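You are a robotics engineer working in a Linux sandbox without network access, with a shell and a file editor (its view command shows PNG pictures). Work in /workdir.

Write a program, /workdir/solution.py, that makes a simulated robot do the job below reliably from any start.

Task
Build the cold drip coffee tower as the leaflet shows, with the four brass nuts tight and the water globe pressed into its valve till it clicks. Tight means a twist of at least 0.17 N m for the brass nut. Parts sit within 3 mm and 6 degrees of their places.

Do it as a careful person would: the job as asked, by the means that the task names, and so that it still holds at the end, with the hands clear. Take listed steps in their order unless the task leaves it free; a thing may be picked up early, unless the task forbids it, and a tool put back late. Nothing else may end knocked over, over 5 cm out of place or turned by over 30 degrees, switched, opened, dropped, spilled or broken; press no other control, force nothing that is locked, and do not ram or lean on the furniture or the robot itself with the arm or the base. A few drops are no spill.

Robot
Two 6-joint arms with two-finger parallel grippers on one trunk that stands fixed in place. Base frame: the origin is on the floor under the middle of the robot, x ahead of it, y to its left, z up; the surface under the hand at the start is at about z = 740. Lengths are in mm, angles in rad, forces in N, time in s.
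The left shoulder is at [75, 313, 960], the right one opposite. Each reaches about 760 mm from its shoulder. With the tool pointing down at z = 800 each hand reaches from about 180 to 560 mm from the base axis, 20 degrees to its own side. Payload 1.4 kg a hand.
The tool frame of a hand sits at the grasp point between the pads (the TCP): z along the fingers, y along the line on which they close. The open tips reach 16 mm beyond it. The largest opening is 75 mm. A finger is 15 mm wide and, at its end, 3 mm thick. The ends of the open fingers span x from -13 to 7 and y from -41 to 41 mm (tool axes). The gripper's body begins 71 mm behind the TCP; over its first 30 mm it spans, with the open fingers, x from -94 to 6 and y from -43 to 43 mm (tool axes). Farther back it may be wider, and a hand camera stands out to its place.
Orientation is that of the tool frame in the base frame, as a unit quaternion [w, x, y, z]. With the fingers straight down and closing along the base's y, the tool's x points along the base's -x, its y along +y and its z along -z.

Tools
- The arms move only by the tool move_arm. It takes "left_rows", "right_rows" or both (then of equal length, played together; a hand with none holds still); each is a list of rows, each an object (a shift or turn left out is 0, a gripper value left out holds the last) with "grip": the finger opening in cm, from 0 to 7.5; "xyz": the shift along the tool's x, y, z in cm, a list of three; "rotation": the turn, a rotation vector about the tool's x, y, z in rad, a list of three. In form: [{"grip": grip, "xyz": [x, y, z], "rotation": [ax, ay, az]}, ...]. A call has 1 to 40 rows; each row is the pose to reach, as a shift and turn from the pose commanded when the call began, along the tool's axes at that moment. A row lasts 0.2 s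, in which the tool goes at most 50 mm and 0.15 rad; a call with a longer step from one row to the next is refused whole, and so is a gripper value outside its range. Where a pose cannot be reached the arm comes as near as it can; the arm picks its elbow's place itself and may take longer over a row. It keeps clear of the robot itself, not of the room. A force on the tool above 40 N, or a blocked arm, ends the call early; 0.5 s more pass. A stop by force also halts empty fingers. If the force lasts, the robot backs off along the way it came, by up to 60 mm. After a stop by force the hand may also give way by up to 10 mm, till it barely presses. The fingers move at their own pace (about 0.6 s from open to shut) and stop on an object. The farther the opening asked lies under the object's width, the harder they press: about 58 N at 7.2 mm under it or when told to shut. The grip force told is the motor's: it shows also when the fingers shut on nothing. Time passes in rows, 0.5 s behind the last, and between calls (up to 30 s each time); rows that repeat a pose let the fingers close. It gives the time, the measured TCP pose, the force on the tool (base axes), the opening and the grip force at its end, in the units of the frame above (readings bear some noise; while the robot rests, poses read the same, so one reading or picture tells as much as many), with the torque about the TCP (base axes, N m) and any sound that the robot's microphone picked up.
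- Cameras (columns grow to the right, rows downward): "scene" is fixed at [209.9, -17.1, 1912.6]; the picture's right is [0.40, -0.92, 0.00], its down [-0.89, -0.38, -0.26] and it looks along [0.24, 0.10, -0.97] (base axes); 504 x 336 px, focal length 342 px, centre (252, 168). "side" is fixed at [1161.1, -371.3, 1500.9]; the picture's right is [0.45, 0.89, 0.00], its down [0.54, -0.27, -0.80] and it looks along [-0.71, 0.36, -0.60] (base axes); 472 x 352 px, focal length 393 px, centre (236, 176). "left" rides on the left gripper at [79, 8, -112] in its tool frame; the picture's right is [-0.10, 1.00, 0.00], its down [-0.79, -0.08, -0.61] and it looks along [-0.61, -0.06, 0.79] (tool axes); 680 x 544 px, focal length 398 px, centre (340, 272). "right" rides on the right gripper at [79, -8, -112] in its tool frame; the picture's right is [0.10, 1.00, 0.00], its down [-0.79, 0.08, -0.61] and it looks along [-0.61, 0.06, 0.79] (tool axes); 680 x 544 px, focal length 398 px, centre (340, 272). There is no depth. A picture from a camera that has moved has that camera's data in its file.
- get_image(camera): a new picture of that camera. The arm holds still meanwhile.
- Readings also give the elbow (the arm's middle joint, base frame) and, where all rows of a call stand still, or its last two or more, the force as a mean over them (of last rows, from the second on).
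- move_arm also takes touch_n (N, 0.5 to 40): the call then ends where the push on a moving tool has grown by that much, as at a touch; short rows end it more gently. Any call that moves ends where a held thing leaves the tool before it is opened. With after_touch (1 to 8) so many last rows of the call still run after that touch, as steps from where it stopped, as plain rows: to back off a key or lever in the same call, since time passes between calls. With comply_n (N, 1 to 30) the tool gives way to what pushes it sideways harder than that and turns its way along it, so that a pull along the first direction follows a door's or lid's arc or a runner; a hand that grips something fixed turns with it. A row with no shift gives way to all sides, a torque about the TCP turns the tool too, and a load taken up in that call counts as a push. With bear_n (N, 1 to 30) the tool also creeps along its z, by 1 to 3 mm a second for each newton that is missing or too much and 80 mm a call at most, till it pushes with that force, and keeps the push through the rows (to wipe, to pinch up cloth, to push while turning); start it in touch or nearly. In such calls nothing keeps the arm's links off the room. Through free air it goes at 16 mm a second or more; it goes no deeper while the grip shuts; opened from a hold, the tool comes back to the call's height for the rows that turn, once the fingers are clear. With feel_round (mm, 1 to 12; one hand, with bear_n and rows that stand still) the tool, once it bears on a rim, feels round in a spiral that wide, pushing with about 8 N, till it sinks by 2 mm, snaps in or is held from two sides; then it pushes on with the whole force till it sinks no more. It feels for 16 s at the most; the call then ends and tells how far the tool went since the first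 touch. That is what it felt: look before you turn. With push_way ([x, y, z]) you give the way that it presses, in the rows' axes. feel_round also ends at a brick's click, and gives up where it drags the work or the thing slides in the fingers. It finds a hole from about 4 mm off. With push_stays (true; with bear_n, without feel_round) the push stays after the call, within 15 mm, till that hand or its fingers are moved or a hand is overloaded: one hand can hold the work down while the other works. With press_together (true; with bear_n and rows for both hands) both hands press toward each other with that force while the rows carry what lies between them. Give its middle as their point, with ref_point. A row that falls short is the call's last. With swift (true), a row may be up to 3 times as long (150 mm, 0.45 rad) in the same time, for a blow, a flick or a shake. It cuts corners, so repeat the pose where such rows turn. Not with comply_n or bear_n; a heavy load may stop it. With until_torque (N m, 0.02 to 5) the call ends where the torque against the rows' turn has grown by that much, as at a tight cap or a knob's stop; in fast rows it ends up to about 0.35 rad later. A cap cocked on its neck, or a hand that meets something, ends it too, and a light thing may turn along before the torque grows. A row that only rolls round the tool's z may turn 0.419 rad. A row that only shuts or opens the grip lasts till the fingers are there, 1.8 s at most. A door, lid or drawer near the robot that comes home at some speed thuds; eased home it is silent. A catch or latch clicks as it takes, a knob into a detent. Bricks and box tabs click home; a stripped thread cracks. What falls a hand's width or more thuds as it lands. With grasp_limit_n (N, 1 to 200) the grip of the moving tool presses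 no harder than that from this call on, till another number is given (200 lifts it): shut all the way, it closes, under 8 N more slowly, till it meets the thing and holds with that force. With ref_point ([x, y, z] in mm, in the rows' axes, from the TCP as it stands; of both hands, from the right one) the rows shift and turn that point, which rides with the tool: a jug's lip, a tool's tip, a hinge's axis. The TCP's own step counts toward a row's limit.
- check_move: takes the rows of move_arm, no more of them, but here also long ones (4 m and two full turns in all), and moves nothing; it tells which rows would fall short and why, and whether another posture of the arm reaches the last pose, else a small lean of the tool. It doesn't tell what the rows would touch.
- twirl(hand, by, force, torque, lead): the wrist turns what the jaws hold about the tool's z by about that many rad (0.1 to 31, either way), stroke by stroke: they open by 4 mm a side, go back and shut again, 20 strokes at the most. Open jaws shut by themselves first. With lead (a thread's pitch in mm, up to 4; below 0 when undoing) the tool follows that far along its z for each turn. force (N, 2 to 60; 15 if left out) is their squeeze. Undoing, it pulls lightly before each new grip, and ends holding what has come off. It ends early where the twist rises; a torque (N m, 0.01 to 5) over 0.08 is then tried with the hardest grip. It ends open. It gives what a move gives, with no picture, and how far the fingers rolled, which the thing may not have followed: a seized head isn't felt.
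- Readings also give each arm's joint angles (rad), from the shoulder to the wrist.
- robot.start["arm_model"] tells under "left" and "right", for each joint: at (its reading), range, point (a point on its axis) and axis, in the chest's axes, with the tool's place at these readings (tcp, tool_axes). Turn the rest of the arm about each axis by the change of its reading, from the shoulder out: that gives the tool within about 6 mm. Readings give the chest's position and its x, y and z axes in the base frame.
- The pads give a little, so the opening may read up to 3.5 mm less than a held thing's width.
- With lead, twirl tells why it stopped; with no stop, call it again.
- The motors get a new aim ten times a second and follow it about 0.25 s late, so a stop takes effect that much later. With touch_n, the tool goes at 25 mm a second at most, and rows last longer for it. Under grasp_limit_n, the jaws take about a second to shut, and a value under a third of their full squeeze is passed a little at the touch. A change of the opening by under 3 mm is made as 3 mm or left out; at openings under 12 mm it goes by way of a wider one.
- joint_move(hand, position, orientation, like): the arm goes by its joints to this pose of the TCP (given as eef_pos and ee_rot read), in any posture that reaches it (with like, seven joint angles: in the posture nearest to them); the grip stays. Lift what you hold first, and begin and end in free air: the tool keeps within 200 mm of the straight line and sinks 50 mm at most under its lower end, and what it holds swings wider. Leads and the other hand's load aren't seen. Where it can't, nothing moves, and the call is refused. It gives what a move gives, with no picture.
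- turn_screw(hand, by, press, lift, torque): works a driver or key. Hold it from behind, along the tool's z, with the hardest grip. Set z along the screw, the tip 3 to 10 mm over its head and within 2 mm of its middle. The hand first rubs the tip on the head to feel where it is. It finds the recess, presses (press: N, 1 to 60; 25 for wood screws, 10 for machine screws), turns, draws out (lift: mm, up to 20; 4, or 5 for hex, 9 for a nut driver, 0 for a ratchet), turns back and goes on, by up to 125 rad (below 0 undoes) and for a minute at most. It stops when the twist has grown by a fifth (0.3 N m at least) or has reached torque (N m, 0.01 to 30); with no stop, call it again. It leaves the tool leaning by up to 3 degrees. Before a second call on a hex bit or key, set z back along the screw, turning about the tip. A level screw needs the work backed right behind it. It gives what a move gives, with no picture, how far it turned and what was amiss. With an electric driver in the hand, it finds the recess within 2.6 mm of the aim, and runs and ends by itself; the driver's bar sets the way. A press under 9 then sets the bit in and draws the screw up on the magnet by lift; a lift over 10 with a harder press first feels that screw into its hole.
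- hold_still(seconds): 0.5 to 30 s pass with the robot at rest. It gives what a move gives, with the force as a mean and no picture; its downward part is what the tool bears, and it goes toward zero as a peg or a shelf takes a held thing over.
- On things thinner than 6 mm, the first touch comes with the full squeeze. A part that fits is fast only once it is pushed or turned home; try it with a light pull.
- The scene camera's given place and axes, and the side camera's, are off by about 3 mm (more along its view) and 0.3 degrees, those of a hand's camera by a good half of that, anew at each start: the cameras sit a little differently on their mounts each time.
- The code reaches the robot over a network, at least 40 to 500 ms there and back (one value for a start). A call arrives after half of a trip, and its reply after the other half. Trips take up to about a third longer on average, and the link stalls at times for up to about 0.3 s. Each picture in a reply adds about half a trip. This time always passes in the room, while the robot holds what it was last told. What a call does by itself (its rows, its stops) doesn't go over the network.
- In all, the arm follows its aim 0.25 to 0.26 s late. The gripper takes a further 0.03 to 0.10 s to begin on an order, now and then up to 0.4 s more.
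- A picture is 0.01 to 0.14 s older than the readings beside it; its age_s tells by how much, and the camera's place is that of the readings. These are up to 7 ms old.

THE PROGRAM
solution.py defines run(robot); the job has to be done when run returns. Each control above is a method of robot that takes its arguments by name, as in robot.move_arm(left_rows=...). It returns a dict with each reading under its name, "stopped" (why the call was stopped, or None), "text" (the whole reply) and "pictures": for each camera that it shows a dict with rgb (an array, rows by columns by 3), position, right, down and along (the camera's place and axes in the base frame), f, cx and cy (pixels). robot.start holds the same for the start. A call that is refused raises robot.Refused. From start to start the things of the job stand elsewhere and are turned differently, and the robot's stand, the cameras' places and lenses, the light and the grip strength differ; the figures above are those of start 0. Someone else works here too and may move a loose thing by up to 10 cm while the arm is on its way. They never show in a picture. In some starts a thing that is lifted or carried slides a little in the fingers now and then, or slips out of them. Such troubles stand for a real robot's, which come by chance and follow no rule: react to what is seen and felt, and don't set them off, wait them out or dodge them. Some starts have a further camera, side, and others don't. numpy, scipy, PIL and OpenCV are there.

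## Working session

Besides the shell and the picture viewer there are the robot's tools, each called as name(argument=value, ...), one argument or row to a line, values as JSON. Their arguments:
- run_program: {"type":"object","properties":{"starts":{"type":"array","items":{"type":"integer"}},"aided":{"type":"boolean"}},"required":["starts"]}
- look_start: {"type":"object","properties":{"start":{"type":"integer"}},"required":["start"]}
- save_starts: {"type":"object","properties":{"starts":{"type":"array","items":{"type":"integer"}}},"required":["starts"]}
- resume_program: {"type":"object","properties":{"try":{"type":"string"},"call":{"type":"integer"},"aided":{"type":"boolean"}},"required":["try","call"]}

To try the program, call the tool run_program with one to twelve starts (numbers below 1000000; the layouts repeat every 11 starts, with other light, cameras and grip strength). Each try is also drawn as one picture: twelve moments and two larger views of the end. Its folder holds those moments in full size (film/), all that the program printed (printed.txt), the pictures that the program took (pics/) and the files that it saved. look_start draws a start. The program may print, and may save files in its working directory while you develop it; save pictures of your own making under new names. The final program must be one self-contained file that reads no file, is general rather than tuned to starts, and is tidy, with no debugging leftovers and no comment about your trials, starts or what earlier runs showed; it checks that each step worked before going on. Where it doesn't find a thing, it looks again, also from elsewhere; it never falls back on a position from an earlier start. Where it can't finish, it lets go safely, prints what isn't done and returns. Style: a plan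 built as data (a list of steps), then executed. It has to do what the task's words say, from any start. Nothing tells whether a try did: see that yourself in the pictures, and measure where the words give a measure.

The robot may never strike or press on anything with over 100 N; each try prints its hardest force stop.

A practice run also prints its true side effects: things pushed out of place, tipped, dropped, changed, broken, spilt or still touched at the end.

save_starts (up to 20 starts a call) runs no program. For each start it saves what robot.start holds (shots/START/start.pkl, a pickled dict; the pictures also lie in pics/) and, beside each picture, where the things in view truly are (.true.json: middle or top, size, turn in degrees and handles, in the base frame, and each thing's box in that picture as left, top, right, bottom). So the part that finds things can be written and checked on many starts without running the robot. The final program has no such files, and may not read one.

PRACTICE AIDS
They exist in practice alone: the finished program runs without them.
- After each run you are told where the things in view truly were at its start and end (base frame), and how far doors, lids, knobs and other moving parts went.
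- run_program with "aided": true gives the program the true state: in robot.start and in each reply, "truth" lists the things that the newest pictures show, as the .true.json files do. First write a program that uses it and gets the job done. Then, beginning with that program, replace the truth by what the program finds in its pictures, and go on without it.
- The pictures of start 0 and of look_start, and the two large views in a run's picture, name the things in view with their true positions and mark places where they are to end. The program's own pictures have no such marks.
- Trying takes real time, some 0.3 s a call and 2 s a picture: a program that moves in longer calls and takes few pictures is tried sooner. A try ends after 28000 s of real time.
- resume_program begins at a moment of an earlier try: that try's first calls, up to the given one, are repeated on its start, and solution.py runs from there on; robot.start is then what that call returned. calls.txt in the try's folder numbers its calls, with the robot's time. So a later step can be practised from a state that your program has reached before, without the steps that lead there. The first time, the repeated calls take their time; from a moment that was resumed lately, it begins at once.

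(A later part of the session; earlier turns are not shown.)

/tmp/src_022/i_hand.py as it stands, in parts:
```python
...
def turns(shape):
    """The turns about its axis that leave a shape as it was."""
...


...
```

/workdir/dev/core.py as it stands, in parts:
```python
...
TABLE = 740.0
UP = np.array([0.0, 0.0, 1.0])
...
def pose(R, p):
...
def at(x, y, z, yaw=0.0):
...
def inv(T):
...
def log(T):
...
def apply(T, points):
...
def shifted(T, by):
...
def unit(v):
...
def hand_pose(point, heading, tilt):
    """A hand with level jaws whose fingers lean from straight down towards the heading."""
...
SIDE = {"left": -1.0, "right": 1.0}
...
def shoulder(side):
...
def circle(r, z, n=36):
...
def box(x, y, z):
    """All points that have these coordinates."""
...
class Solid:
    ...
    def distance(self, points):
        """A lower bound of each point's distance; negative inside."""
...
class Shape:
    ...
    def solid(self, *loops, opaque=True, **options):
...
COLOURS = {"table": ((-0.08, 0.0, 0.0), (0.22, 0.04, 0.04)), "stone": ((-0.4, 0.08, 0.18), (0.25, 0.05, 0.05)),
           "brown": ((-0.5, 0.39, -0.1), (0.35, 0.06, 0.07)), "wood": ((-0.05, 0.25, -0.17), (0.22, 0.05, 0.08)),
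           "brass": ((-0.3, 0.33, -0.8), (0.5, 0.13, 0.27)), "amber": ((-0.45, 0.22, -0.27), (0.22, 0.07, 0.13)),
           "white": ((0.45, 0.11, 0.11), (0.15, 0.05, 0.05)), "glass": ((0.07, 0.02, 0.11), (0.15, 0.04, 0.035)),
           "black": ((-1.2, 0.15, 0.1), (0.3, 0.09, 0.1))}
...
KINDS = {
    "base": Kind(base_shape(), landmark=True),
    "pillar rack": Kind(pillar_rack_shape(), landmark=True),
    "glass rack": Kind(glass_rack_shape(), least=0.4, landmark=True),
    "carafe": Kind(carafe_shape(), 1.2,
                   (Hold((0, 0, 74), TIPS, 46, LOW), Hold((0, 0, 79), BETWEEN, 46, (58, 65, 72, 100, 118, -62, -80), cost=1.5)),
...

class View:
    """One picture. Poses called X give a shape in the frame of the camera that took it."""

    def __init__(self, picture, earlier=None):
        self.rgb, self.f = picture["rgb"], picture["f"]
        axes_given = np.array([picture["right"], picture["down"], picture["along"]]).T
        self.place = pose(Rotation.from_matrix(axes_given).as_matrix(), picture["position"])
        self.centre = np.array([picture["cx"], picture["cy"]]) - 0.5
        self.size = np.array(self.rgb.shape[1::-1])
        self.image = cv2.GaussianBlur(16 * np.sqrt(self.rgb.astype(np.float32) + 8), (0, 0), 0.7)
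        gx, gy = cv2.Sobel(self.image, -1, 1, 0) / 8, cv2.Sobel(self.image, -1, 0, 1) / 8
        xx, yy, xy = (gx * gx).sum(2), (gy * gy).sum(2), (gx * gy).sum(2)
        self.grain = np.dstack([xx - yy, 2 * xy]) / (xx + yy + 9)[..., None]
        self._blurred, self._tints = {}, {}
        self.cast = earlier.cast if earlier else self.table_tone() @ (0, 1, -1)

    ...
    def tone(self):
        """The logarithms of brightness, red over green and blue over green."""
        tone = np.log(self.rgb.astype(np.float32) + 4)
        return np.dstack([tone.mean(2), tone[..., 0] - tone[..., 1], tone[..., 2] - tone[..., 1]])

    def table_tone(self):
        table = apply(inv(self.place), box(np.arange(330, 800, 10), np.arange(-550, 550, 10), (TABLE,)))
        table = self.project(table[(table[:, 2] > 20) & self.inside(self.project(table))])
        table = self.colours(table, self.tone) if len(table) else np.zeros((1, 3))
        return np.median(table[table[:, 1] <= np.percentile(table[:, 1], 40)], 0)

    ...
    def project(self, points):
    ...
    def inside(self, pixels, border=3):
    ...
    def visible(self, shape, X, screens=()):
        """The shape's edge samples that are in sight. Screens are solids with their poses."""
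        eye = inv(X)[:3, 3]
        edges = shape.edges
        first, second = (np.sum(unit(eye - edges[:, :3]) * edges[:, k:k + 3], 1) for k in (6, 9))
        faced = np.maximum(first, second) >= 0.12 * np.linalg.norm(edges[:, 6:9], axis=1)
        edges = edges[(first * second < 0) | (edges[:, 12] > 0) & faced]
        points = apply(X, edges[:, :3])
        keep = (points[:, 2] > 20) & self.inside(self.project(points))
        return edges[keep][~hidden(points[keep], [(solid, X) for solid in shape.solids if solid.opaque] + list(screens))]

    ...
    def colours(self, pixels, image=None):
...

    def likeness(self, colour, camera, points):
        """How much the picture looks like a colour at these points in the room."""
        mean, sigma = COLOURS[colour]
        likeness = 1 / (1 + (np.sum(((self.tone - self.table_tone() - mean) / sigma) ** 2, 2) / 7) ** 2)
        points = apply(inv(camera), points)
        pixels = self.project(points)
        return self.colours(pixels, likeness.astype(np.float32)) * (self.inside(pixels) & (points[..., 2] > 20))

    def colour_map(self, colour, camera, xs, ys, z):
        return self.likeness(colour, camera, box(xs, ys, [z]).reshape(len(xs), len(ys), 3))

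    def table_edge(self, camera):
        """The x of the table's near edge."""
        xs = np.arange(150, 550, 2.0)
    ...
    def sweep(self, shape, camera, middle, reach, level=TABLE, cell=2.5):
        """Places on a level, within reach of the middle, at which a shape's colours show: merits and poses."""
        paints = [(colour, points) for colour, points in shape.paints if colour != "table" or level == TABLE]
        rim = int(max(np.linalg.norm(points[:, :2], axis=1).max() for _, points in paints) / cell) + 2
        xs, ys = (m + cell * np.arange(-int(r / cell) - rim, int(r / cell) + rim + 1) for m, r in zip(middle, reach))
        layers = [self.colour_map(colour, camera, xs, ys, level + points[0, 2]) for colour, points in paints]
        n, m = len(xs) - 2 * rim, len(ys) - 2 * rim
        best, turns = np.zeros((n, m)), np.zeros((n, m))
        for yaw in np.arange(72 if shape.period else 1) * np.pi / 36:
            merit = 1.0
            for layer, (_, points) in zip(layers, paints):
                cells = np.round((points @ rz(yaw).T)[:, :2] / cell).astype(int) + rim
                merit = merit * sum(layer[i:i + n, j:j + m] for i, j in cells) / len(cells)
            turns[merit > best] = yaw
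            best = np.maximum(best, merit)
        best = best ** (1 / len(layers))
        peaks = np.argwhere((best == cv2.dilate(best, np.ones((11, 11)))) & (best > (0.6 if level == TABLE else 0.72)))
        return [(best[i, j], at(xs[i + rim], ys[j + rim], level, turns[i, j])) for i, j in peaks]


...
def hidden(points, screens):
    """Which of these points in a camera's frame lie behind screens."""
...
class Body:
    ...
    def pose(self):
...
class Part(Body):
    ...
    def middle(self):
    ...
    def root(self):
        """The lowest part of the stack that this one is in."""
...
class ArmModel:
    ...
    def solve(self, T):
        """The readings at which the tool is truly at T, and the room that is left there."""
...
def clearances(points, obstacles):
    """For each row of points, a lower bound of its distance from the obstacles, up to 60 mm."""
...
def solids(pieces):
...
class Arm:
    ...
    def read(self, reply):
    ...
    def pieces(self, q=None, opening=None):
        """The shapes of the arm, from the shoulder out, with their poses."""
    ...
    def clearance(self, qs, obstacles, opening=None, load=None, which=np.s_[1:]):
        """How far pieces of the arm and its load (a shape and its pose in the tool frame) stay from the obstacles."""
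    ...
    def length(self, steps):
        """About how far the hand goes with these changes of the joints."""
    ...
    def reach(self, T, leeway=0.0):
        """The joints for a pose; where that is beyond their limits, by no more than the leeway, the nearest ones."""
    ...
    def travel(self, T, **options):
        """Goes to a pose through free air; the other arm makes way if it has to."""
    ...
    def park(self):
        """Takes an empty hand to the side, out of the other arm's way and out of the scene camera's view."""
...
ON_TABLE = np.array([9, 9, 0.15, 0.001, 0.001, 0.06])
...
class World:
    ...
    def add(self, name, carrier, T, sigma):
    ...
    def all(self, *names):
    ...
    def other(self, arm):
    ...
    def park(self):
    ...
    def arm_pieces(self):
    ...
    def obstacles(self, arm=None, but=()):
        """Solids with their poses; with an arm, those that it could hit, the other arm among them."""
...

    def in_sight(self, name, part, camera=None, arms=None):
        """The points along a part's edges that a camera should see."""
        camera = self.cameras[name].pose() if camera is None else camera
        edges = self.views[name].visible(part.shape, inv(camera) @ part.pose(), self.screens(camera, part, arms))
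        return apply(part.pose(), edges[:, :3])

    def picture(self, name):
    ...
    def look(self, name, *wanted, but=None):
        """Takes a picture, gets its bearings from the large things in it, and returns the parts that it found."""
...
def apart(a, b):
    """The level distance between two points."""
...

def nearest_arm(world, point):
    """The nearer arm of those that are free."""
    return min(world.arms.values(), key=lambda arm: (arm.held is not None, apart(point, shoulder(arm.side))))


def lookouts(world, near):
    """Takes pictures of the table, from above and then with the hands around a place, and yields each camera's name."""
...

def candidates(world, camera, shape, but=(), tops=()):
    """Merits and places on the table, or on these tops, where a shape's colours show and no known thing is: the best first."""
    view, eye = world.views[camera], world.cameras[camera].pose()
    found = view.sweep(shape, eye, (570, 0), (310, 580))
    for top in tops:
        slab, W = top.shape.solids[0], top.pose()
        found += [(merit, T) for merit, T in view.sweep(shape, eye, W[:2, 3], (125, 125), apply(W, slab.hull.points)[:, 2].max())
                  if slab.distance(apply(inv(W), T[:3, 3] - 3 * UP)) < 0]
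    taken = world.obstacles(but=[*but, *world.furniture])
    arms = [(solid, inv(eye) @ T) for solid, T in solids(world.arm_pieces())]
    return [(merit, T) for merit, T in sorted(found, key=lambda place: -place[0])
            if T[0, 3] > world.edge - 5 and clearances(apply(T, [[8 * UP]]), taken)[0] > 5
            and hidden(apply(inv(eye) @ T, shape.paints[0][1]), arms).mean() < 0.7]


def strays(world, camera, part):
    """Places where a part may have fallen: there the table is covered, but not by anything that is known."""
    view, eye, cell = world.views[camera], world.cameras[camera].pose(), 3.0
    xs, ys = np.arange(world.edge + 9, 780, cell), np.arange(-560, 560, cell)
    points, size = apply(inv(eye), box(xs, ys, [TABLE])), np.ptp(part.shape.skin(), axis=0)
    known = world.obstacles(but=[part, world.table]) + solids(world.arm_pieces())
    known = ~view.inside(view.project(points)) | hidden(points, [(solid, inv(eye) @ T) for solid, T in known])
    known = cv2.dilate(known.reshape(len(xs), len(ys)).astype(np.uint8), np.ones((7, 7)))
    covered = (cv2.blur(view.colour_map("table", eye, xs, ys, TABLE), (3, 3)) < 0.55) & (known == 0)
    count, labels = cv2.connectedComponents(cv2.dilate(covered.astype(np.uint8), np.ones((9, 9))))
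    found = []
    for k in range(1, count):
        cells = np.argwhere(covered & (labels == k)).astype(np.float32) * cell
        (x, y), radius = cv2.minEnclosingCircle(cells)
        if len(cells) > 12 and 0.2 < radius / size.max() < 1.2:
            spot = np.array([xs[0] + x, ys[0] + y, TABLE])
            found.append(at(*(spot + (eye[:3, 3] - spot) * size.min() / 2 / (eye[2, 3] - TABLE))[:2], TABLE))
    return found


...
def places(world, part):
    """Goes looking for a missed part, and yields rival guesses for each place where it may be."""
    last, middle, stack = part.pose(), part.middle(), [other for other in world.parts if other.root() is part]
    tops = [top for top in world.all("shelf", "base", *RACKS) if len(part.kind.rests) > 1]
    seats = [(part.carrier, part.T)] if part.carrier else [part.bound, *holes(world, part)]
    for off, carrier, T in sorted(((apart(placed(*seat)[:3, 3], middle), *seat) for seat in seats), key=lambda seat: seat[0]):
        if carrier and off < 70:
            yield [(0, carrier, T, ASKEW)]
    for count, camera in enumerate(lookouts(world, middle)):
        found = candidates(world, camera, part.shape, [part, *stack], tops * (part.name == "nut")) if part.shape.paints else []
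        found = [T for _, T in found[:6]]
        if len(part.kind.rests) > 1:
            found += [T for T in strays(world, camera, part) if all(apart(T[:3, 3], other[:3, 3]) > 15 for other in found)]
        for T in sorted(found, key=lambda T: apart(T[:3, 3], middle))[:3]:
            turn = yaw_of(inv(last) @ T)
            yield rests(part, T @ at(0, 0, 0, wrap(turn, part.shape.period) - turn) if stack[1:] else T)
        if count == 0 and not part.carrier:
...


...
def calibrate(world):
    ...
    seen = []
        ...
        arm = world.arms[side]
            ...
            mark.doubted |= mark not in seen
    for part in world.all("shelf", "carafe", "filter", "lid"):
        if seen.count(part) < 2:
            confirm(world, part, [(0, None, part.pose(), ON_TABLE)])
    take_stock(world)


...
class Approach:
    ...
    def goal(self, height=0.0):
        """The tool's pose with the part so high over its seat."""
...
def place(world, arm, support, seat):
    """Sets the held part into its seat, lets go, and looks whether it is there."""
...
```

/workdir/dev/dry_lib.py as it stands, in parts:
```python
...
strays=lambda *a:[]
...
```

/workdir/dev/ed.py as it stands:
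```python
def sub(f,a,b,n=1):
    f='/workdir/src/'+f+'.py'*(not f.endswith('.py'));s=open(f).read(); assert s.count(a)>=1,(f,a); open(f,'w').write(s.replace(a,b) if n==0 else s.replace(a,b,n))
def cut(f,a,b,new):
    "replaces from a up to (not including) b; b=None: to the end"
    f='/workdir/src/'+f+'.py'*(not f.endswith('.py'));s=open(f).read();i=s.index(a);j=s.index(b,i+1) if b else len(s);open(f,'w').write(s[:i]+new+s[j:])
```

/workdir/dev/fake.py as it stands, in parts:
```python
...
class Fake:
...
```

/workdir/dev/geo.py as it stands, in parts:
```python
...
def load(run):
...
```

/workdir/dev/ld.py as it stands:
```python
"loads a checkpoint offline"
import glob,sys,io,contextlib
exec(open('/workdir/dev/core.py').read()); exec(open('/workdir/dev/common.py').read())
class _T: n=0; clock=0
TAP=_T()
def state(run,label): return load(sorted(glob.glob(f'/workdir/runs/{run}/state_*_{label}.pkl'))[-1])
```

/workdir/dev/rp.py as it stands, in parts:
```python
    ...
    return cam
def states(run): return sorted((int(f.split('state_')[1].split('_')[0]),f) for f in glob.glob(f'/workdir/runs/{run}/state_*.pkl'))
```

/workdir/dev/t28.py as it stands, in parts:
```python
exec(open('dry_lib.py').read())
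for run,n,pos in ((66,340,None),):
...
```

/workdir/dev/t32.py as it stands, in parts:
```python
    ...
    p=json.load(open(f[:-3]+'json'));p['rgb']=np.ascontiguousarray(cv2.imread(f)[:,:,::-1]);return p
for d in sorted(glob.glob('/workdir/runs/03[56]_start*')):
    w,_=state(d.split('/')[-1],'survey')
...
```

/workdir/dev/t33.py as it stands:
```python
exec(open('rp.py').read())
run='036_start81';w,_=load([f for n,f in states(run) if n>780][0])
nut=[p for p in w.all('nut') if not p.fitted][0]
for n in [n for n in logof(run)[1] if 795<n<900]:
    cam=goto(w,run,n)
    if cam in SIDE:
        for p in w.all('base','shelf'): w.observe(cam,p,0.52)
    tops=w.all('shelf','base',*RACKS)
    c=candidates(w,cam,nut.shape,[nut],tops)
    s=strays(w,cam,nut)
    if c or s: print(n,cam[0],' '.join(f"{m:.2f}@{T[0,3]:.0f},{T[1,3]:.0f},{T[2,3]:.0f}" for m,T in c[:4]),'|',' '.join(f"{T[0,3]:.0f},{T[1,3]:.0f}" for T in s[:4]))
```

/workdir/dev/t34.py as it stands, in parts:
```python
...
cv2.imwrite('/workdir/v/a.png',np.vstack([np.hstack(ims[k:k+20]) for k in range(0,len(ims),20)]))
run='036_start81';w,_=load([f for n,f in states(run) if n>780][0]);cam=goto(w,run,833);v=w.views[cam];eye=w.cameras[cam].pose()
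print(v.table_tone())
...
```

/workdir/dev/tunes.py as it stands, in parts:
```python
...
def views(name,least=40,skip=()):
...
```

View /workdir/v/a.png

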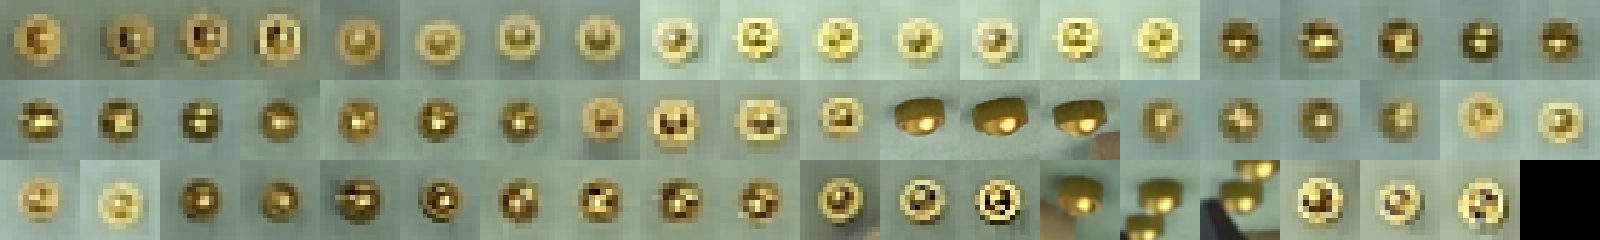

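```bash
cd /workdir/dev; export OMP_NUM_THREADS=1; grep -n "face(\|worth(\|candidates(\|lookouts(\|likeness(\|colour_map(" ../src/*.py | cut -c1-170; cat > e6.py <<'E'
from ed import *
f='d_view'
cut(f,'    def likeness(self','    def colour_map','''    def likeness(self, colour, camera, points):
        """How much the picture looks like a colour at these points in the room."""
        if colour not in self._likenesses:
            mean, sigma = COLOURS[colour]
            tone = tone_of(cv2.GaussianBlur(self.rgb, (0, 0), BL)) if colour == "brass" else self.tone
            self._likenesses[colour] = 1 / (1 + (np.sum(((tone - self.table_tone() - mean) / sigma) ** 2, 2, np.float32) / 7) ** 2)
        points = apply(inv(camera), points)
        return self.colours(self.project(points), self._likenesses[colour]) * self.shows(points)

    def shows(self, points):
        return self.inside(self.project(points)) & (points[..., 2] > 20)

''')
sub(f,'self._blurred, self._tints = {}, {}','self._blurred, self._tints, self._likenesses = {}, {}, {}')
cut(f,'''        """The logarithms of brightness, red''','    def table_tone','''        return tone_of(self.rgb)

''')
sub(f,'''class View:''','''def tone_of(rgb):
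    """The logarithms of brightness, red over green and blue over green."""
    tone = np.log(rgb.astype(np.float32) + 4)
    return np.dstack([tone.mean(2), tone[..., 0] - tone[..., 1], tone[..., 2] - tone[..., 1]])


class View:''')
sub(f,'table[(table[:, 2] > 20) & self.inside(self.project(table))]','table[self.shows(table)]')
sub(f,'keep = (points[:, 2] > 20) & self.inside(self.project(points))','keep = self.shows(points)')
sub(f,'''Places on a level, within reach of the middle, at which a shape's colours show: merits and poses."""''','''Poses on a level, within reach of the middle, at which a shape's colours show fairly well."""''')
sub(f,'''(best > (0.6 if level == TABLE else 0.72)))
        return [(best[i, j], at(xs[i + rim], ys[j + rim], level, turns[i, j])) for i, j in peaks]''','''(best > (0.42 if level == TABLE else 0.72)))
        return [at(xs[i + rim], ys[j + rim], level, turns[i, j]) for i, j in peaks]''')
f='h_find'
cut(f,'def candidates(world','def strays','''def candidates(world, camera, shape, but=(), tops=()):
    """Merits and places on the table, or on these tops, where a shape's colours show and no known thing is: the best first."""
    view, eye = world.views[camera], world.cameras[camera].pose()
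    found = view.sweep(shape, eye, (570, 0), (310, 580))
    for top in tops:
        slab, W = top.shape.solids[0], top.pose()
        found += [T for T in view.sweep(shape, eye, W[:2, 3], (125, 125), apply(W, slab.hull.points)[:, 2].max())
                  if slab.distance(apply(inv(W), T[:3, 3] - 3 * UP)) < 0]
    taken = world.obstacles(but=[*but, *world.furniture])
    screens = [(solid, inv(eye) @ T) for solid, T in taken + solids(world.arm_pieces())]

    def merit(T):
        shares = []
        for colour, points in shape.paints:
            if colour != "table" or T[2, 3] == TABLE:
                points = apply(T, points)
                shown = view.likeness(colour, eye, points)[~hidden(apply(inv(eye), points), screens)]
                shares.append(shown.sum() / max(len(shown), len(points) * (0.5 if colour == "table" else 0.8)))
        return np.prod(shares) ** (1 / len(shares))

    found = [(merit(T), T) for T in found if T[0, 3] > world.edge - 5 and clearances(apply(T, [[8 * UP]]), taken)[0] > 5]
    return sorted((place for place in found if place[0] > LOWEST), key=lambda place: -place[0])


''')
E
python3 e6.py; python3 build.py; sed -i 's/^for d in/BL,LOWEST=float(sys.argv[1]),0.45\nfor d in/' t32.py; (python3 t32.py 0.01 > /tmp/a1.txt &); python3 t32.py 1.0 > /tmp/a2.txt; sleep 2; paste -d'|' <(sed 's#/[0-9.]*##g' /tmp/a1.txt) /tmp/a2.txt | column -t -s'|'
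```

```text
../src/d_view.py:158:    def likeness(self, colour, camera, points):
../src/d_view.py:166:    def colour_map(self, colour, camera, xs, ys, z):
../src/d_view.py:167:        return self.likeness(colour, camera, box(xs, ys, [z]).reshape(len(xs), len(ys), 3))
../src/d_view.py:172:        green = self.colour_map("table", camera, xs, np.arange(-400, 400, 5.0), TABLE).mean(1)
../src/d_view.py:180:        layers = [self.colour_map(colour, camera, xs, ys, level + points[0, 2]) for colour, points in paints]
../src/h_find.py:19:def worth(world, arm, q, groups, point, radius):
../src/h_find.py:27:def face(world, arm, groups, point, radius=200, avoid=(), anew=False):
../src/h_find.py:38:            choices.append((worth(world, arm, q, groups, point, radius) / (1 + np.linalg.norm(q - arm.q) / 6), k, T))
../src/h_find.py:42:    if choices and not (stay and worth(world, arm, arm.q, groups, point, radius) > 0.8 * max(choices)[0]):
../src/h_find.py:52:def lookouts(world, near):
../src/h_find.py:60:        if face(world, arm, [], spot, anew=True):
../src/h_find.py:65:def candidates(world, camera, shape, but=(), tops=()):
../src/h_find.py:88:    covered = (cv2.blur(view.colour_map("table", eye, xs, ys, TABLE), (3, 3)) < 0.55) & (known == 0)
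../src/h_find.py:133:    for count, camera in enumerate(lookouts(world, middle)):
../src/h_find.py:134:        found = candidates(world, camera, part.shape, [part, *stack], tops * (part.name == "nut")) if part.shape.paints else []
../src/h_find.py:150:    black = sum(view.likeness("black", eye, points).mean(1) for view, eye in shots)
../src/h_find.py:161:        if face(world, arm, [[part]], part.middle(), anew=anew):
../src/h_find.py:193:            if world.views["scene"].likeness("table", world.cameras["scene"].pose(), points).mean() > 0.3:
../src/h_find.py:205:            found = candidates(world, "scene", part.shape, [part])
../src/h_find.py:217:    for camera in lookouts(world, SITE):
../src/h_find.py:218:        merits = {name: [merit for merit, _ in candidates(world, camera, KINDS[name].shape)[:1]] for name in set(missing)}
../src/h_find.py:220:            guesses = [(2 * merit, None, T, ON_TABLE) for merit, T in candidates(world, camera, KINDS[name].shape)[:3]]
../src/h_find.py:246:            face(world, arm, [[mark]], mark.middle())
../src/i_hand.py:162:            face(world, world.other(arm), [[part], self.guides], self.mouth, self.radius, solids(arm.pieces(arm.reach(self.goal()))))
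../src/i_hand.py:274:    bare = cv2.blur(world.views["scene"].colour_map("table", camera, xs, ys, TABLE), (7, 7)) > 0.6bash: column: command not found
```

```bash
paste -d'|' <(sed 's#/[0-9.]*##g' /tmp/a1.txt | awk '{printf "%-40s\n",$0}') /tmp/a2.txt
```

```text
08 0.80 0.71 0.71 0.65 0.64 0.63 0.59   |08 0.89/0.78 0.82/0.84 0.78/0.47 0.64/0.39 0.62/0.45 0.58/0.00 0.58/0.00
60 0.73 0.72 0.71 0.69 0.46 0.46 0.45   |60 0.85/0.78 0.84/0.74 0.84/0.79 0.78/0.75
61 0.90 0.90 0.89 0.83 0.45             |61 0.98/0.62 0.98/0.76 0.97/0.75 0.93/0.83 0.45/0.06
62 0.75 0.75 0.71 0.69 0.69             |62 0.93/0.71 0.90/0.79 0.90/0.82 0.86/0.74 0.65/0.00
63 0.91 0.90 0.89 0.88                  |63 0.91/0.73 0.89/0.71 0.89/0.74 0.80/0.85
64 0.92 0.90 0.89 0.88                  |64 0.95/0.83 0.94/0.80 0.91/0.83 0.91/0.79
65 0.84 0.84 0.74 0.73 0.46 0.45 0.45   |65 0.94/0.80 0.94/0.79 0.93/0.72 0.92/0.79 0.46/0.22 0.45/0.13
66 0.88 0.88 0.87 0.84 0.45 0.45        |66 0.94/0.75 0.93/0.82 0.91/0.84 0.91/0.78 0.45/0.15
67 0.73 0.72 0.72 0.69                  |67 0.89/0.76 0.88/0.74 0.87/0.66 0.82/0.80
68 0.85 0.82 0.76 0.76                  |68 0.95/0.64 0.94/0.66 0.94/0.76 0.90/0.82
69 0.92 0.90 0.88 0.85                  |69 0.88/0.87 0.87/0.83 0.86/0.86 0.86/0.83
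70 0.85 0.84 0.82 0.68 0.45 0.45        |70 0.95/0.78 0.94/0.78 0.92/0.75 0.87/0.68
71 0.73 0.69 0.68 0.65                  |71 0.92/0.85 0.87/0.65 0.86/0.68 0.79/0.79
72 0.96 0.89 0.87 0.86                  |72 0.94/0.80 0.88/0.77 0.84/0.73 0.82/0.78
73 0.83 0.77 0.76 0.76 0.45             |73 0.86/0.58 0.83/0.71 0.83/0.46 0.76/0.56
74 0.87 0.82 0.82 0.78                  |74 0.95/0.84 0.95/0.79 0.95/0.87 0.92/0.87
75 0.95 0.91 0.91 0.88                  |75 0.98/0.72 0.98/0.81 0.97/0.74 0.95/0.75
76 0.74 0.72 0.71 0.65 0.51             |76 0.92/0.64 0.87/0.61 0.86/0.63 0.82/0.76
77 0.96 0.96 0.93 0.93 0.46 0.45 0.45   |77 0.92/0.80 0.92/0.81 0.91/0.84 0.90/0.81 0.45/0.09 0.45/0.10
78 0.92 0.90 0.88 0.88                  |78 0.92/0.54 0.91/0.54 0.86/0.80 0.85/0.64
79 0.86 0.85 0.81 0.79 0.46 0.46 0.46   |79 0.98/0.80 0.97/0.76 0.97/0.72 0.96/0.65 0.46/0.15 0.45/0.19 0.45/0.15
80 0.82 0.81 0.80 0.74 0.45             |80 0.93/0.87 0.91/0.79 0.91/0.83 0.90/0.74 0.45/0.00
81 0.73 0.71 0.70 0.62 0.56 0.45 0.45   |81 0.88/0.86 0.86/0.79 0.86/0.79 0.83/0.74
82 0.71 0.71 0.69 0.56                  |82 0.81/0.78 0.76/0.71 0.74/0.73 0.69/0.77
```

```bash
cd /workdir/dev; export OMP_NUM_THREADS=1; cat >> t32.py <<'E'
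    if d[-2:] in sys.argv[2:]:
        im=cv2.resize(cv2.imread(fs[1]),None,fx=3,fy=3,interpolation=cv2.INTER_CUBIC);U=[]
        for m,T in c:
            u=(w.views['scene'].project(apply(inv(w.cameras['scene'].pose())@T,np.array([[0,0,8.]])))[0]+.5)*3;U.append(u)
            cv2.circle(im,tuple(u.astype(int)),22,(0,0,255),1);cv2.putText(im,f'{m:.2f}',tuple((u+20).astype(int)),0,.5,(0,0,255))
        ims=globals().get('ims',[])+[cv2.getRectSubPix(im,(900,700),tuple(np.mean(U,0)))]
        cv2.imwrite('/workdir/v/a.png',np.hstack(ims))
E
(python3 t32.py 0.6 > /tmp/a1.txt &); python3 t32.py 0.8 08 62 > /tmp/a2.txt; sleep 2; paste -d'|' <(sed 's#/[0-9.]*##g' /tmp/a1.txt | awk '{printf "%-40s\n",$0}') <(sed 's#/[0-9.]*##g' /tmp/a2.txt)
```

```text
08 0.88 0.83 0.81 0.64 0.63 0.61 0.59   |08 0.89 0.82 0.80 0.64 0.63 0.59 0.59
60 0.89 0.88 0.88 0.85 0.45 0.45        |60 0.87 0.86 0.86 0.81 0.45
61 0.97 0.97 0.96 0.95 0.45 0.45        |61 0.98 0.98 0.97 0.94 0.45 0.45
62 0.95 0.93 0.92 0.90 0.68             |62 0.94 0.92 0.91 0.88 0.66
63 0.95 0.93 0.92 0.85                  |63 0.93 0.91 0.91 0.82
64 0.97 0.97 0.94 0.94                  |64 0.97 0.96 0.93 0.93
65 0.95 0.95 0.95 0.93 0.46 0.45 0.45   |65 0.96 0.95 0.94 0.93 0.46 0.45 0.45
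66 0.97 0.96 0.95 0.95                  |66 0.96 0.95 0.94 0.93 0.45
67 0.93 0.92 0.91 0.86                  |67 0.91 0.90 0.90 0.84
68 0.96 0.96 0.95 0.92                  |68 0.96 0.95 0.95 0.91
69 0.94 0.92 0.92 0.92                  |69 0.91 0.90 0.90 0.89
70 0.97 0.94 0.93 0.87                  |70 0.96 0.95 0.93 0.88 0.45
71 0.93 0.90 0.88 0.84                  |71 0.93 0.88 0.88 0.81
72 0.96 0.90 0.87 0.85                  |72 0.95 0.89 0.85 0.83
73 0.89 0.88 0.87 0.81 0.45             |73 0.87 0.85 0.85 0.78 0.45
74 0.97 0.97 0.96 0.93                  |74 0.97 0.97 0.96 0.93
75 0.98 0.98 0.98 0.96                  |75 0.98 0.98 0.98 0.96
76 0.94 0.90 0.90 0.87                  |76 0.93 0.89 0.88 0.85
77 0.96 0.95 0.95 0.94 0.45 0.45 0.45   |77 0.94 0.94 0.93 0.92 0.45 0.45
78 0.95 0.94 0.89 0.89                  |78 0.93 0.93 0.88 0.87
79 0.98 0.96 0.96 0.94 0.46 0.46 0.45   |79 0.98 0.98 0.97 0.96 0.46 0.46 0.45
80 0.94 0.94 0.93 0.92 0.45             |80 0.95 0.93 0.93 0.92 0.45
81 0.90 0.89 0.89 0.85                  |81 0.88 0.88 0.87 0.84
82 0.84 0.82 0.80 0.78                  |82 0.82 0.78 0.77 0.72
```

View /workdir/v/a.png

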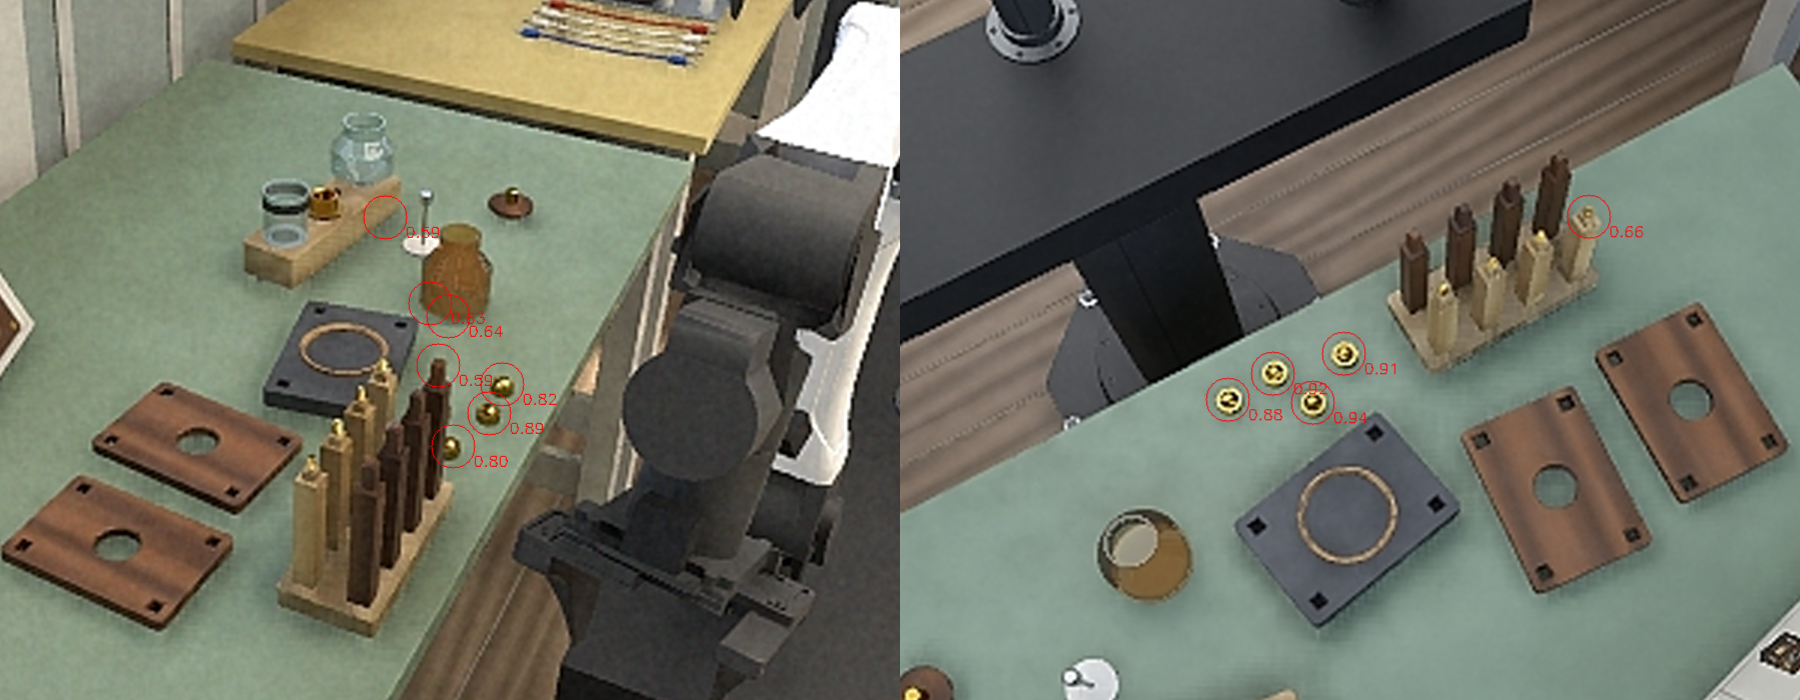

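```bash
cd /workdir/dev; export OMP_NUM_THREADS=1; cat > e7.py <<'E'
from ed import *
sub('d_view','(0, 0), BL)','(0, 0), 0.6)')
f='h_find'
sub(f,'place[0] > LOWEST','place[0] > 0.6')
cut(f,'def worth(world','def nearest_arm','''def sight_of(world, groups, point, radius=200):
    """A measure of how well a camera, given its name, its pose and the arms' pieces, sees each of these groups of parts around a point."""
    def measure(name, camera, arms):
        seen = [sum(np.sum(cdist([point], world.in_sight(name, part, camera, arms)) < radius) for part in group) for group in groups]
        return np.prod(np.add(seen, 1.0) ** (1 / len(seen))) / max(np.linalg.norm(camera[:3, 3] - point), 200)
    return measure


def face(world, arm, point, measure, avoid=(), anew=False):
    """Turns a hand's camera toward a point, from where the measure is highest. Returns whether there is any such place."""
    def worth(q):
        return measure(arm.side, arm.model.pose(q) @ arm.camera.T, world.other(arm).pieces() + arm.pieces(q))

    obstacles, lens = world.obstacles(arm) + list(avoid), world.views[arm.side]
    radial = np.arctan2(*(point - shoulder(arm.side))[1::-1])
    rng, choices = np.random.default_rng(world.mishaps), []
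    for k in range(1200):
        T = hand_pose((0, 0, 0), radial + rng.uniform(-0.9, 0.9), rng.uniform(0, 1.3))
        ray = unit(np.r_[(rng.uniform((140, 70), (540, 200)) - lens.centre) / lens.f, 1])
        T = shifted(T, point - apply(T @ arm.camera.T, ray * rng.uniform(220, 400)))
        q, room = arm.model.solve(T)
        if room > 0.15 and T[0, 3] > 200 and arm.length(q - arm.q) > 120 * anew and arm.clearance([q], obstacles)[0] > 52:
            choices.append((worth(q) / (1 + np.linalg.norm(q - arm.q) / 6), k, T))
            if len(choices) == 25:
                break
    stay = not anew and arm.clearance([arm.q], obstacles)[0] > 35
    if choices and not (stay and worth(arm.q) > 0.8 * max(choices)[0]):
        arm.travel(max(choices)[2])
    return bool(choices)


''')
cut(f,'def lookouts(world','def candidates','''def lookouts(world, near, but=()):
    """Takes pictures of the table and yields each camera's name. The hands look around a place, first where nothing has been seen."""
    spots, known = box(np.arange(world.edge + 12, 720, 24), np.arange(-528, 529, 24), [TABLE + 8]), world.obstacles(but=[*but, *world.furniture])
    gaps = cdist(spots, spots)
    hope = (clearances(spots[:, None], known) > 5) / (200 + cdist([near[:2]], spots[:, :2])[0]) ** 2

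    def shown(name, camera, arms):
        points, screens = apply(inv(camera), spots), [(solid, inv(camera) @ T) for solid, T in known + solids(arms)]
        return world.views[name].shows(points) & ~hidden(points, screens) & (points[:, 2] < (450 if name in SIDE else np.inf))

    world.park()
    for name in sorted(set(world.cameras) - set(SIDE)):
        world.picture(name)
        hope *= 1 - 0.8 * shown(name, world.cameras[name].pose(), world.arm_pieces())
        yield name
    for _ in range(9):
        best = np.argmax(hope * ((gaps < 90) @ hope))
        arm = nearest_arm(world, spots[best])
        hope *= 1 - 0.5 * (gaps[best] < 50)
        if face(world, arm, spots[best], lambda *view: hope @ shown(*view), anew=True):
            world.look(arm.side)
            hope *= 1 - 0.9 * shown(arm.side, arm.camera.pose(), world.arm_pieces())
            yield arm.side


''')
sub(f,'enumerate(lookouts(world, middle))','enumerate(lookouts(world, middle, stack))')
sub(f,'[part, *stack], tops','stack, tops')
sub(f,'[other for other in world.parts if other.root() is part]','[other for other in world.parts if part in (other, other.root())]')
sub(f,'face(world, arm, [[part]], part.middle(), anew=anew)','face(world, arm, part.middle(), sight_of(world, [[part]], part.middle()), anew=anew)')
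sub(f,'face(world, arm, [[mark]], mark.middle())','face(world, arm, mark.middle(), sight_of(world, [[mark]], mark.middle()))')
sub('i_hand','''            face(world, world.other(arm), [[part], self.guides], self.mouth, self.radius, solids(arm.pieces(arm.reach(self.goal()))))''','''            measure = sight_of(world, [[part], self.guides], self.mouth, self.radius)
            face(world, world.other(arm), self.mouth, measure, solids(arm.pieces(arm.reach(self.goal()))))''')
sub(f,'''            guesses = [(2 * merit, None, T, ON_TABLE) for merit, T in candidates(world, camera, KINDS[name].shape)[:3]]
''','''            guesses = [(2 * merit, None, T, ON_TABLE) for merit, T in candidates(world, camera, KINDS[name].shape)[:3]
                       if merit > 0.7 or name != "nut"]
''')
sub(f,'''    for part in world.all("shelf", "carafe", "filter", "lid"):
        if seen.count(part) < 2:
''','''    for part in world.all("shelf", "carafe", "filter", "lid", "nut"):
        if seen.count(part) < (1 if part.name == "nut" else 2):
''')
E
python3 e7.py; python3 build.py; python3 lint.py; python3 t33.py; cat t20.py
```

```text
undefined set()
unused set()
unused attr set()
2291 lines; long: 12 max 145
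813 s 0.88@468,-40,1018 0.87@350,-18,740 0.67@355,260,740 0.67@368,385,740 | 344,-18
842 s  | 308,475
845 s 0.86@478,-38,1018 0.60@355,288,740 | 
868 s 0.88@350,-18,740 0.87@476,-38,1018 0.67@368,385,740 0.63@362,325,740 | 344,-18
899 s 0.89@350,-18,740 0.64@365,358,740 0.62@360,305,740 | 344,-18
"survey on saved starts, start pictures only"
import sys,core
from fake import *
core.note=lambda *a:0
core.World.park=lambda w:0
core.face=lambda *a,**k:False
Fake.get_image=lambda s,camera:dict(pictures={camera:s.start['pictures'][camera]})
for st in range(int(sys.argv[1]),int(sys.argv[2])):
    R=Fake(st)
    if len(sys.argv)>3: R.start['pictures'].pop('side')
    w=World(R);out=[]
    T={}
    for f in sorted(glob.glob(f'/workdir/shots/{st}/pics/*.true.json')):
        for t in json.load(open(f))['things']: T[(t['name'],tuple(np.round(t['centre'],-1)))]=t
    try: survey(w)
    except Trouble as e: out.append(str(e))
    for p in w.parts:
        if p.carrier is None and 'rack' not in p.name:
            c=[t['centre'] for t in T.values() if p.name in t['name']]
            d=min((apart(np.array(x),p.middle()) for x in c),default=None)
            if d is not None and d>36 and not(p.name in('nut','shelf') and len(c)<{'nut':4,'shelf':2}[p.name]): out.append(f'{p.name} {d:.0f}')
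    rid={n:[np.array(t['centre']) for t in T.values() if n.split()[-1] in t['name']] for n in('dark pillar','cup','valve')}
    for n in rid:
        for p in w.all(n)[:1]:
            if rid[n] and min(apart(x,p.middle()) for x in rid[n])>36: out.append(f'{n} {min(apart(x,p.middle()) for x in rid[n]):.0f}')
    print(st,st%11,w.edge,out,flush=True)
```

```bash
cd /workdir/dev; export OMP_NUM_THREADS=1; cat > e8.py <<'E'
from ed import *
f='h_find'
cut(f,'        found = candidates(world, camera, part.shape, stack','            turn = yaw_of','''        found = candidates(world, camera, part.shape, stack, tops * (part.name == "nut"))[:6] if part.shape.paints else []
        if len(part.kind.rests) > 1:
            found += [(0.7, T) for T in strays(world, camera, part) if all(apart(T[:3, 3], other[:3, 3]) > 15 for _, other in found)]
        for _, T in sorted(found, key=lambda place: apart(place[1][:3, 3], middle) - 400 * place[0])[:3]:
''')
E
python3 e8.py; python3 build.py; cat > t35.py <<'E'
"coverage of the lookouts"
exec(open('dry_lib.py').read())
T0=time.time();rng=np.random.default_rng(0);GAPS=[];LABEL=[0]
ims=[]
for run,n,near in (('036_start81',760,(420,0)),('036_start72',760,(350,100))):
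    f=[f for f in sorted(glob.glob(f'/workdir/runs/{run}/state_*.pkl'),key=lambda f:int(f.split('state_')[1].split('_')[0])) if int(f.split('state_')[1].split('_')[0])<=n][-1]
    w,_=load(f);R=Fake(1);w.robot=R;w.cameras.pop('side',0)
    for a in w.arms.values(): R.q[a.side]=a.command=a.q;R.w[a.side]=a.opening
    spots=box(np.arange(w.edge+12,720,12),np.arange(-528,529,12),[TABLE+8]);known=w.obstacles(but=w.furniture);first=np.full(len(spots),-1)
    t=time.time()
    for k,cam in enumerate(lookouts(w,np.array(near))):
        C=inv(w.cameras[cam].pose());P=apply(C,spots)
        s=w.views[cam].shows(P)&~hidden(P,[(a,C@T) for a,T in known+solids(w.arm_pieces())])&(P[:,2]<(450 if cam in SIDE else 1e9))
        first[s&(first<0)]=k;print(cam,s.sum(),end='; ')
    print(time.time()-t)
    im=np.full((520,950,3),255,np.uint8);U=lambda P:np.c_[475-P[:,1]*.85,780-P[:,0]].astype(np.int32)
    for u,k in zip(U(spots),first):
        if k: cv2.putText(im,str(k) if k>0 else 'x',tuple(u),0,.35,(0,0,255) if k<0 else (0,120,0))
    for s,T in known: cv2.polylines(im,[cv2.convexHull(U(apply(T,s.hull.points)))],True,(0,0,0))
    ims.append(im)
cv2.imwrite('/workdir/v/a.png',np.hstack(ims))
E
(timeout 570 python3 t20.py 1000 1040 noside > /tmp/a1.txt 2>&1 &); python3 t35.py
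```

```text
scene 2278; right 0; left 0; left 0; left 0; right 0; left 0; right 0; left 0; left 0; 8.160117387771606
scene 2650; left 729; right 613; left 626; left 716; right 374; right 853; left 946; left 505; right 373; 4.83577561378479
```

View /workdir/v/a.png

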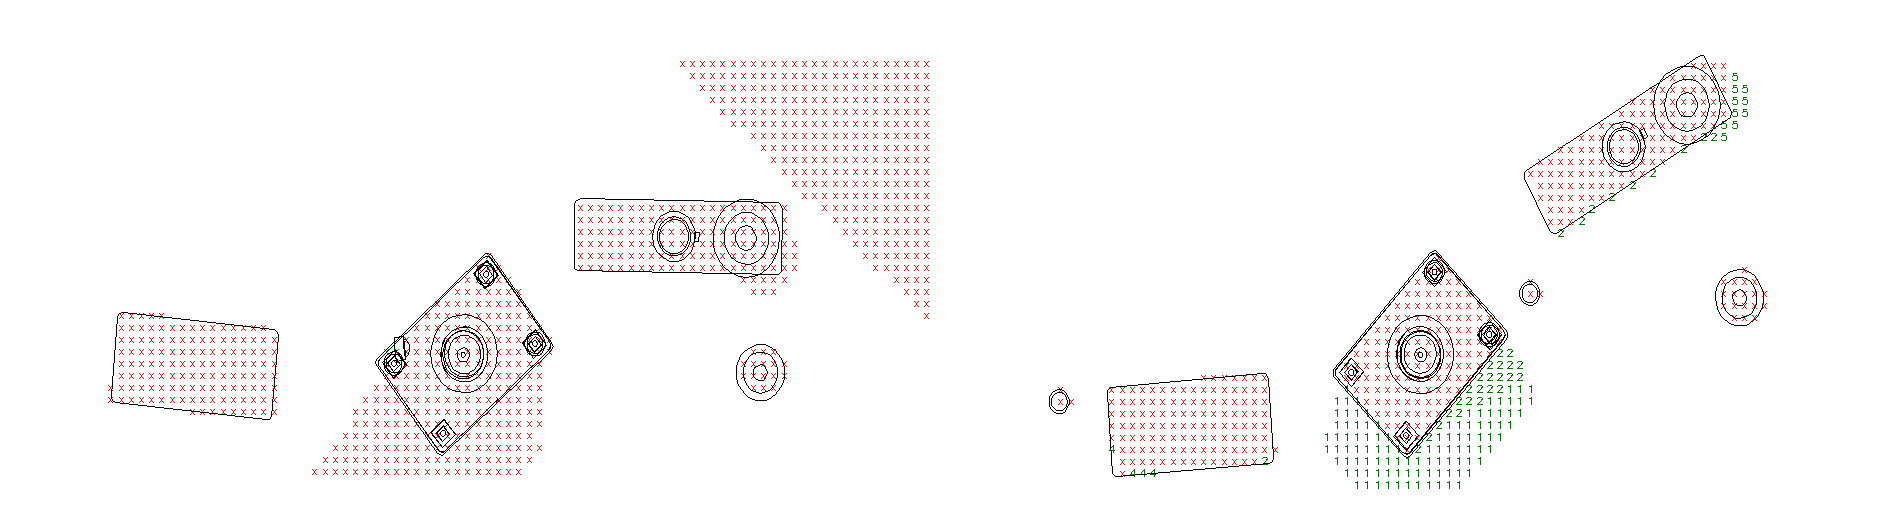

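```bash
cd /workdir/dev; export OMP_NUM_THREADS=1; python3 - <<'E'
exec(open('ld.py').read())
for s in range(71,83):
    w,_=state(f'036_start{s}','upper_shelf')
    print(s,[round(float(min(so.distance(inv(inv(a.camera.pose())@T)[None,:3,3])[0] for so,T in solids(a.pieces()))),1) for a in w.arms.values()],end='; ')
E
cat > e9.py <<'E'
from ed import *
sub('g_room','''    def in_sight(self''','''    def blinds(self, camera, but=(), arms=None):
        """All that may hide the table from a camera at this pose, glass too, but not the camera's own housing."""
        posed = [(solid, inv(camera) @ T) for solid, T in self.obstacles(but=[self.table, *but]) + solids(arms or self.arm_pieces())]
        return [(solid, X) for solid, X in posed if solid.distance(inv(X)[:3, 3]) > 5]

    def in_sight(self''')
f='h_find'
cut(f,'    spots, known = box(','    world.park()','''    spots, but = box(np.arange(world.edge + 12, 720, 24), np.arange(-528, 529, 24), [TABLE + 8]), [*but, *world.furniture]
    gaps = cdist(spots, spots)
    hope = (clearances(spots[:, None], world.obstacles(but=but)) > 5) / (200 + cdist([near[:2]], spots[:, :2])[0]) ** 2

    def shown(name, camera, arms=None):
        points, far = apply(inv(camera), spots), 450 if name in SIDE else np.inf
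        return world.views[name].shows(points) & (points[:, 2] < far) & ~hidden(points, world.blinds(camera, but, arms))

''')
sub(f,'shown(name, world.cameras[name].pose(), world.arm_pieces())','shown(name, world.cameras[name].pose())')
sub(f,'shown(arm.side, arm.camera.pose(), world.arm_pieces())','shown(arm.side, arm.camera.pose())')
cut(f,'    taken = world.obstacles(but=[*but','\n    def merit','''    taken, blinds = world.obstacles(but=[*but, *world.furniture]), world.blinds(eye, [*but, *world.furniture])
''')
sub(f,'points), screens)]','points), blinds)]')
cut(f,'    known = world.obstacles(but=[part, world.table]) + solids','    known = cv2.dilate','''    known = ~view.shows(points) | hidden(points, world.blinds(eye, [part]))
''')
E
python3 e9.py; python3 build.py; python3 lint.py; sed -i 's/hidden(P,\[(a,C@T) for a,T in known+solids(w.arm_pieces())\])/hidden(P,w.blinds(inv(C),w.furniture))/' t35.py; python3 t35.py; python3 t33.py; cat /tmp/a1.txt | grep -v '\[\]'; wc -l /tmp/a1.txt
```

```text
71 [1.3, -0.5]; 72 [-0.3, -0.3]; 73 [-2.0, 1.7]; 74 [2.0, 1.5]; 75 [2.0, -2.5]; 76 [-0.0, -3.8]; 77 [-0.8, 2.9]; 78 [-1.3, 1.9]; 79 [-2.3, 0.4]; 80 [-0.7, -0.4]; 81 [-4.0, -2.4]; 82 [0.6, -1.4]; undefined set()
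unused set()
unused attr set()
2293 lines; long: 13 max 143
scene 2278; right 481; left 678; right 371; right 567; left 711; right 759; right 554; left 766; left 670; 4.48053765296936
scene 2650; left 729; right 613; left 626; left 716; right 374; right 853; left 946; left 505; right 373; 4.966214179992676
799 l 0.72@536,-154,780 | 
802 l 0.78@563,-204,780 0.60@850,-580,740 | 
803 l 0.77@566,-207,780 | 
805 l 0.85@548,-139,780 0.81@852,-552,740 0.81@752,-555,740 0.80@800,-550,740 | 416,-411
807 l 0.67@725,-580,740 0.67@850,-580,740 0.67@872,-580,740 0.66@802,-580,740 | 
809 l 0.75@543,-157,780 | 488,-283
810 l 0.74@543,-157,780 | 489,-285
813 s 0.88@468,-40,1018 0.87@350,-18,740 0.67@355,260,740 0.67@368,385,740 | 344,-18
815 r 0.90@498,-38,1018 | 
819 r 0.77@348,-28,740 0.73@365,228,740 | 345,-28
821 r  | 614,51 640,135
823 r  | 403,193
825 r 0.66@392,228,740 | 
827 l 0.75@738,-560,740 0.74@798,-560,740 0.71@878,-558,740 0.70@858,-560,740 | 
831 l 0.70@492,-560,740 | 351,103 598,125
833 r 0.77@500,-132,740 0.75@498,-340,740 0.74@350,-32,740 0.73@513,-169,780 | 345,-35 481,-168 724,-307
841 r 0.68@495,-352,740 | 472,-327
842 s  | 308,475
843 r 0.68@495,-352,740 | 472,-327
844 l 0.62@358,300,740 0.61@470,232,740 | 
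845 s 0.86@478,-38,1018 0.60@355,288,740 | 
854 l 0.81@563,-212,780 | 
856 l 0.82@523,-207,780 0.77@558,-197,780 | 
857 l 0.82@561,-204,780 | 
859 l 0.80@531,-142,780 0.78@758,-552,740 0.78@878,-552,740 0.77@688,-550,740 | 
861 l 0.81@558,-204,780 0.67@870,-580,740 0.67@725,-580,740 0.67@828,-580,740 | 
863 l 0.72@543,-149,780 | 
868 s 0.88@350,-18,740 0.87@476,-38,1018 0.67@368,385,740 0.63@362,325,740 | 344,-18
870 r 0.79@416,72,1018 | 
874 r 0.76@360,-15,740 | 356,-27
876 r 0.70@348,-48,740 0.61@352,200,740 0.61@490,-142,740 | 340,-42 465,-167
877 r 0.70@492,-140,740 0.69@345,-45,740 | 339,-43 344,231 465,-167
881 l 0.73@538,-187,780 0.63@875,-580,740 | 
883 r 0.76@551,-162,780 | 
887 r 0.79@513,-257,780 0.78@388,-23,763 0.76@518,-182,780 0.67@350,-35,740 | 
899 s 0.89@350,-18,740 0.64@365,358,740 0.62@360,305,740 | 344,-18
1001 0 294.0 ['a base is nowhere to be seen', 'carafe 412']
1004 3 292.0 ['a nut is nowhere to be seen', 'carafe 111']
1006 5 288.0 ['a nut is nowhere to be seen']
1007 6 290.0 ['a nut is nowhere to be seen']
1008 7 292.0 ['a glass rack is nowhere to be seen', 'carafe 206', 'filter 777']
1009 8 378.0 ['carafe 275']
1011 10 290.0 ['dark pillar 721']
1013 1 294.0 ['a nut is nowhere to be seen']
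16 /tmp/a1.txt
```

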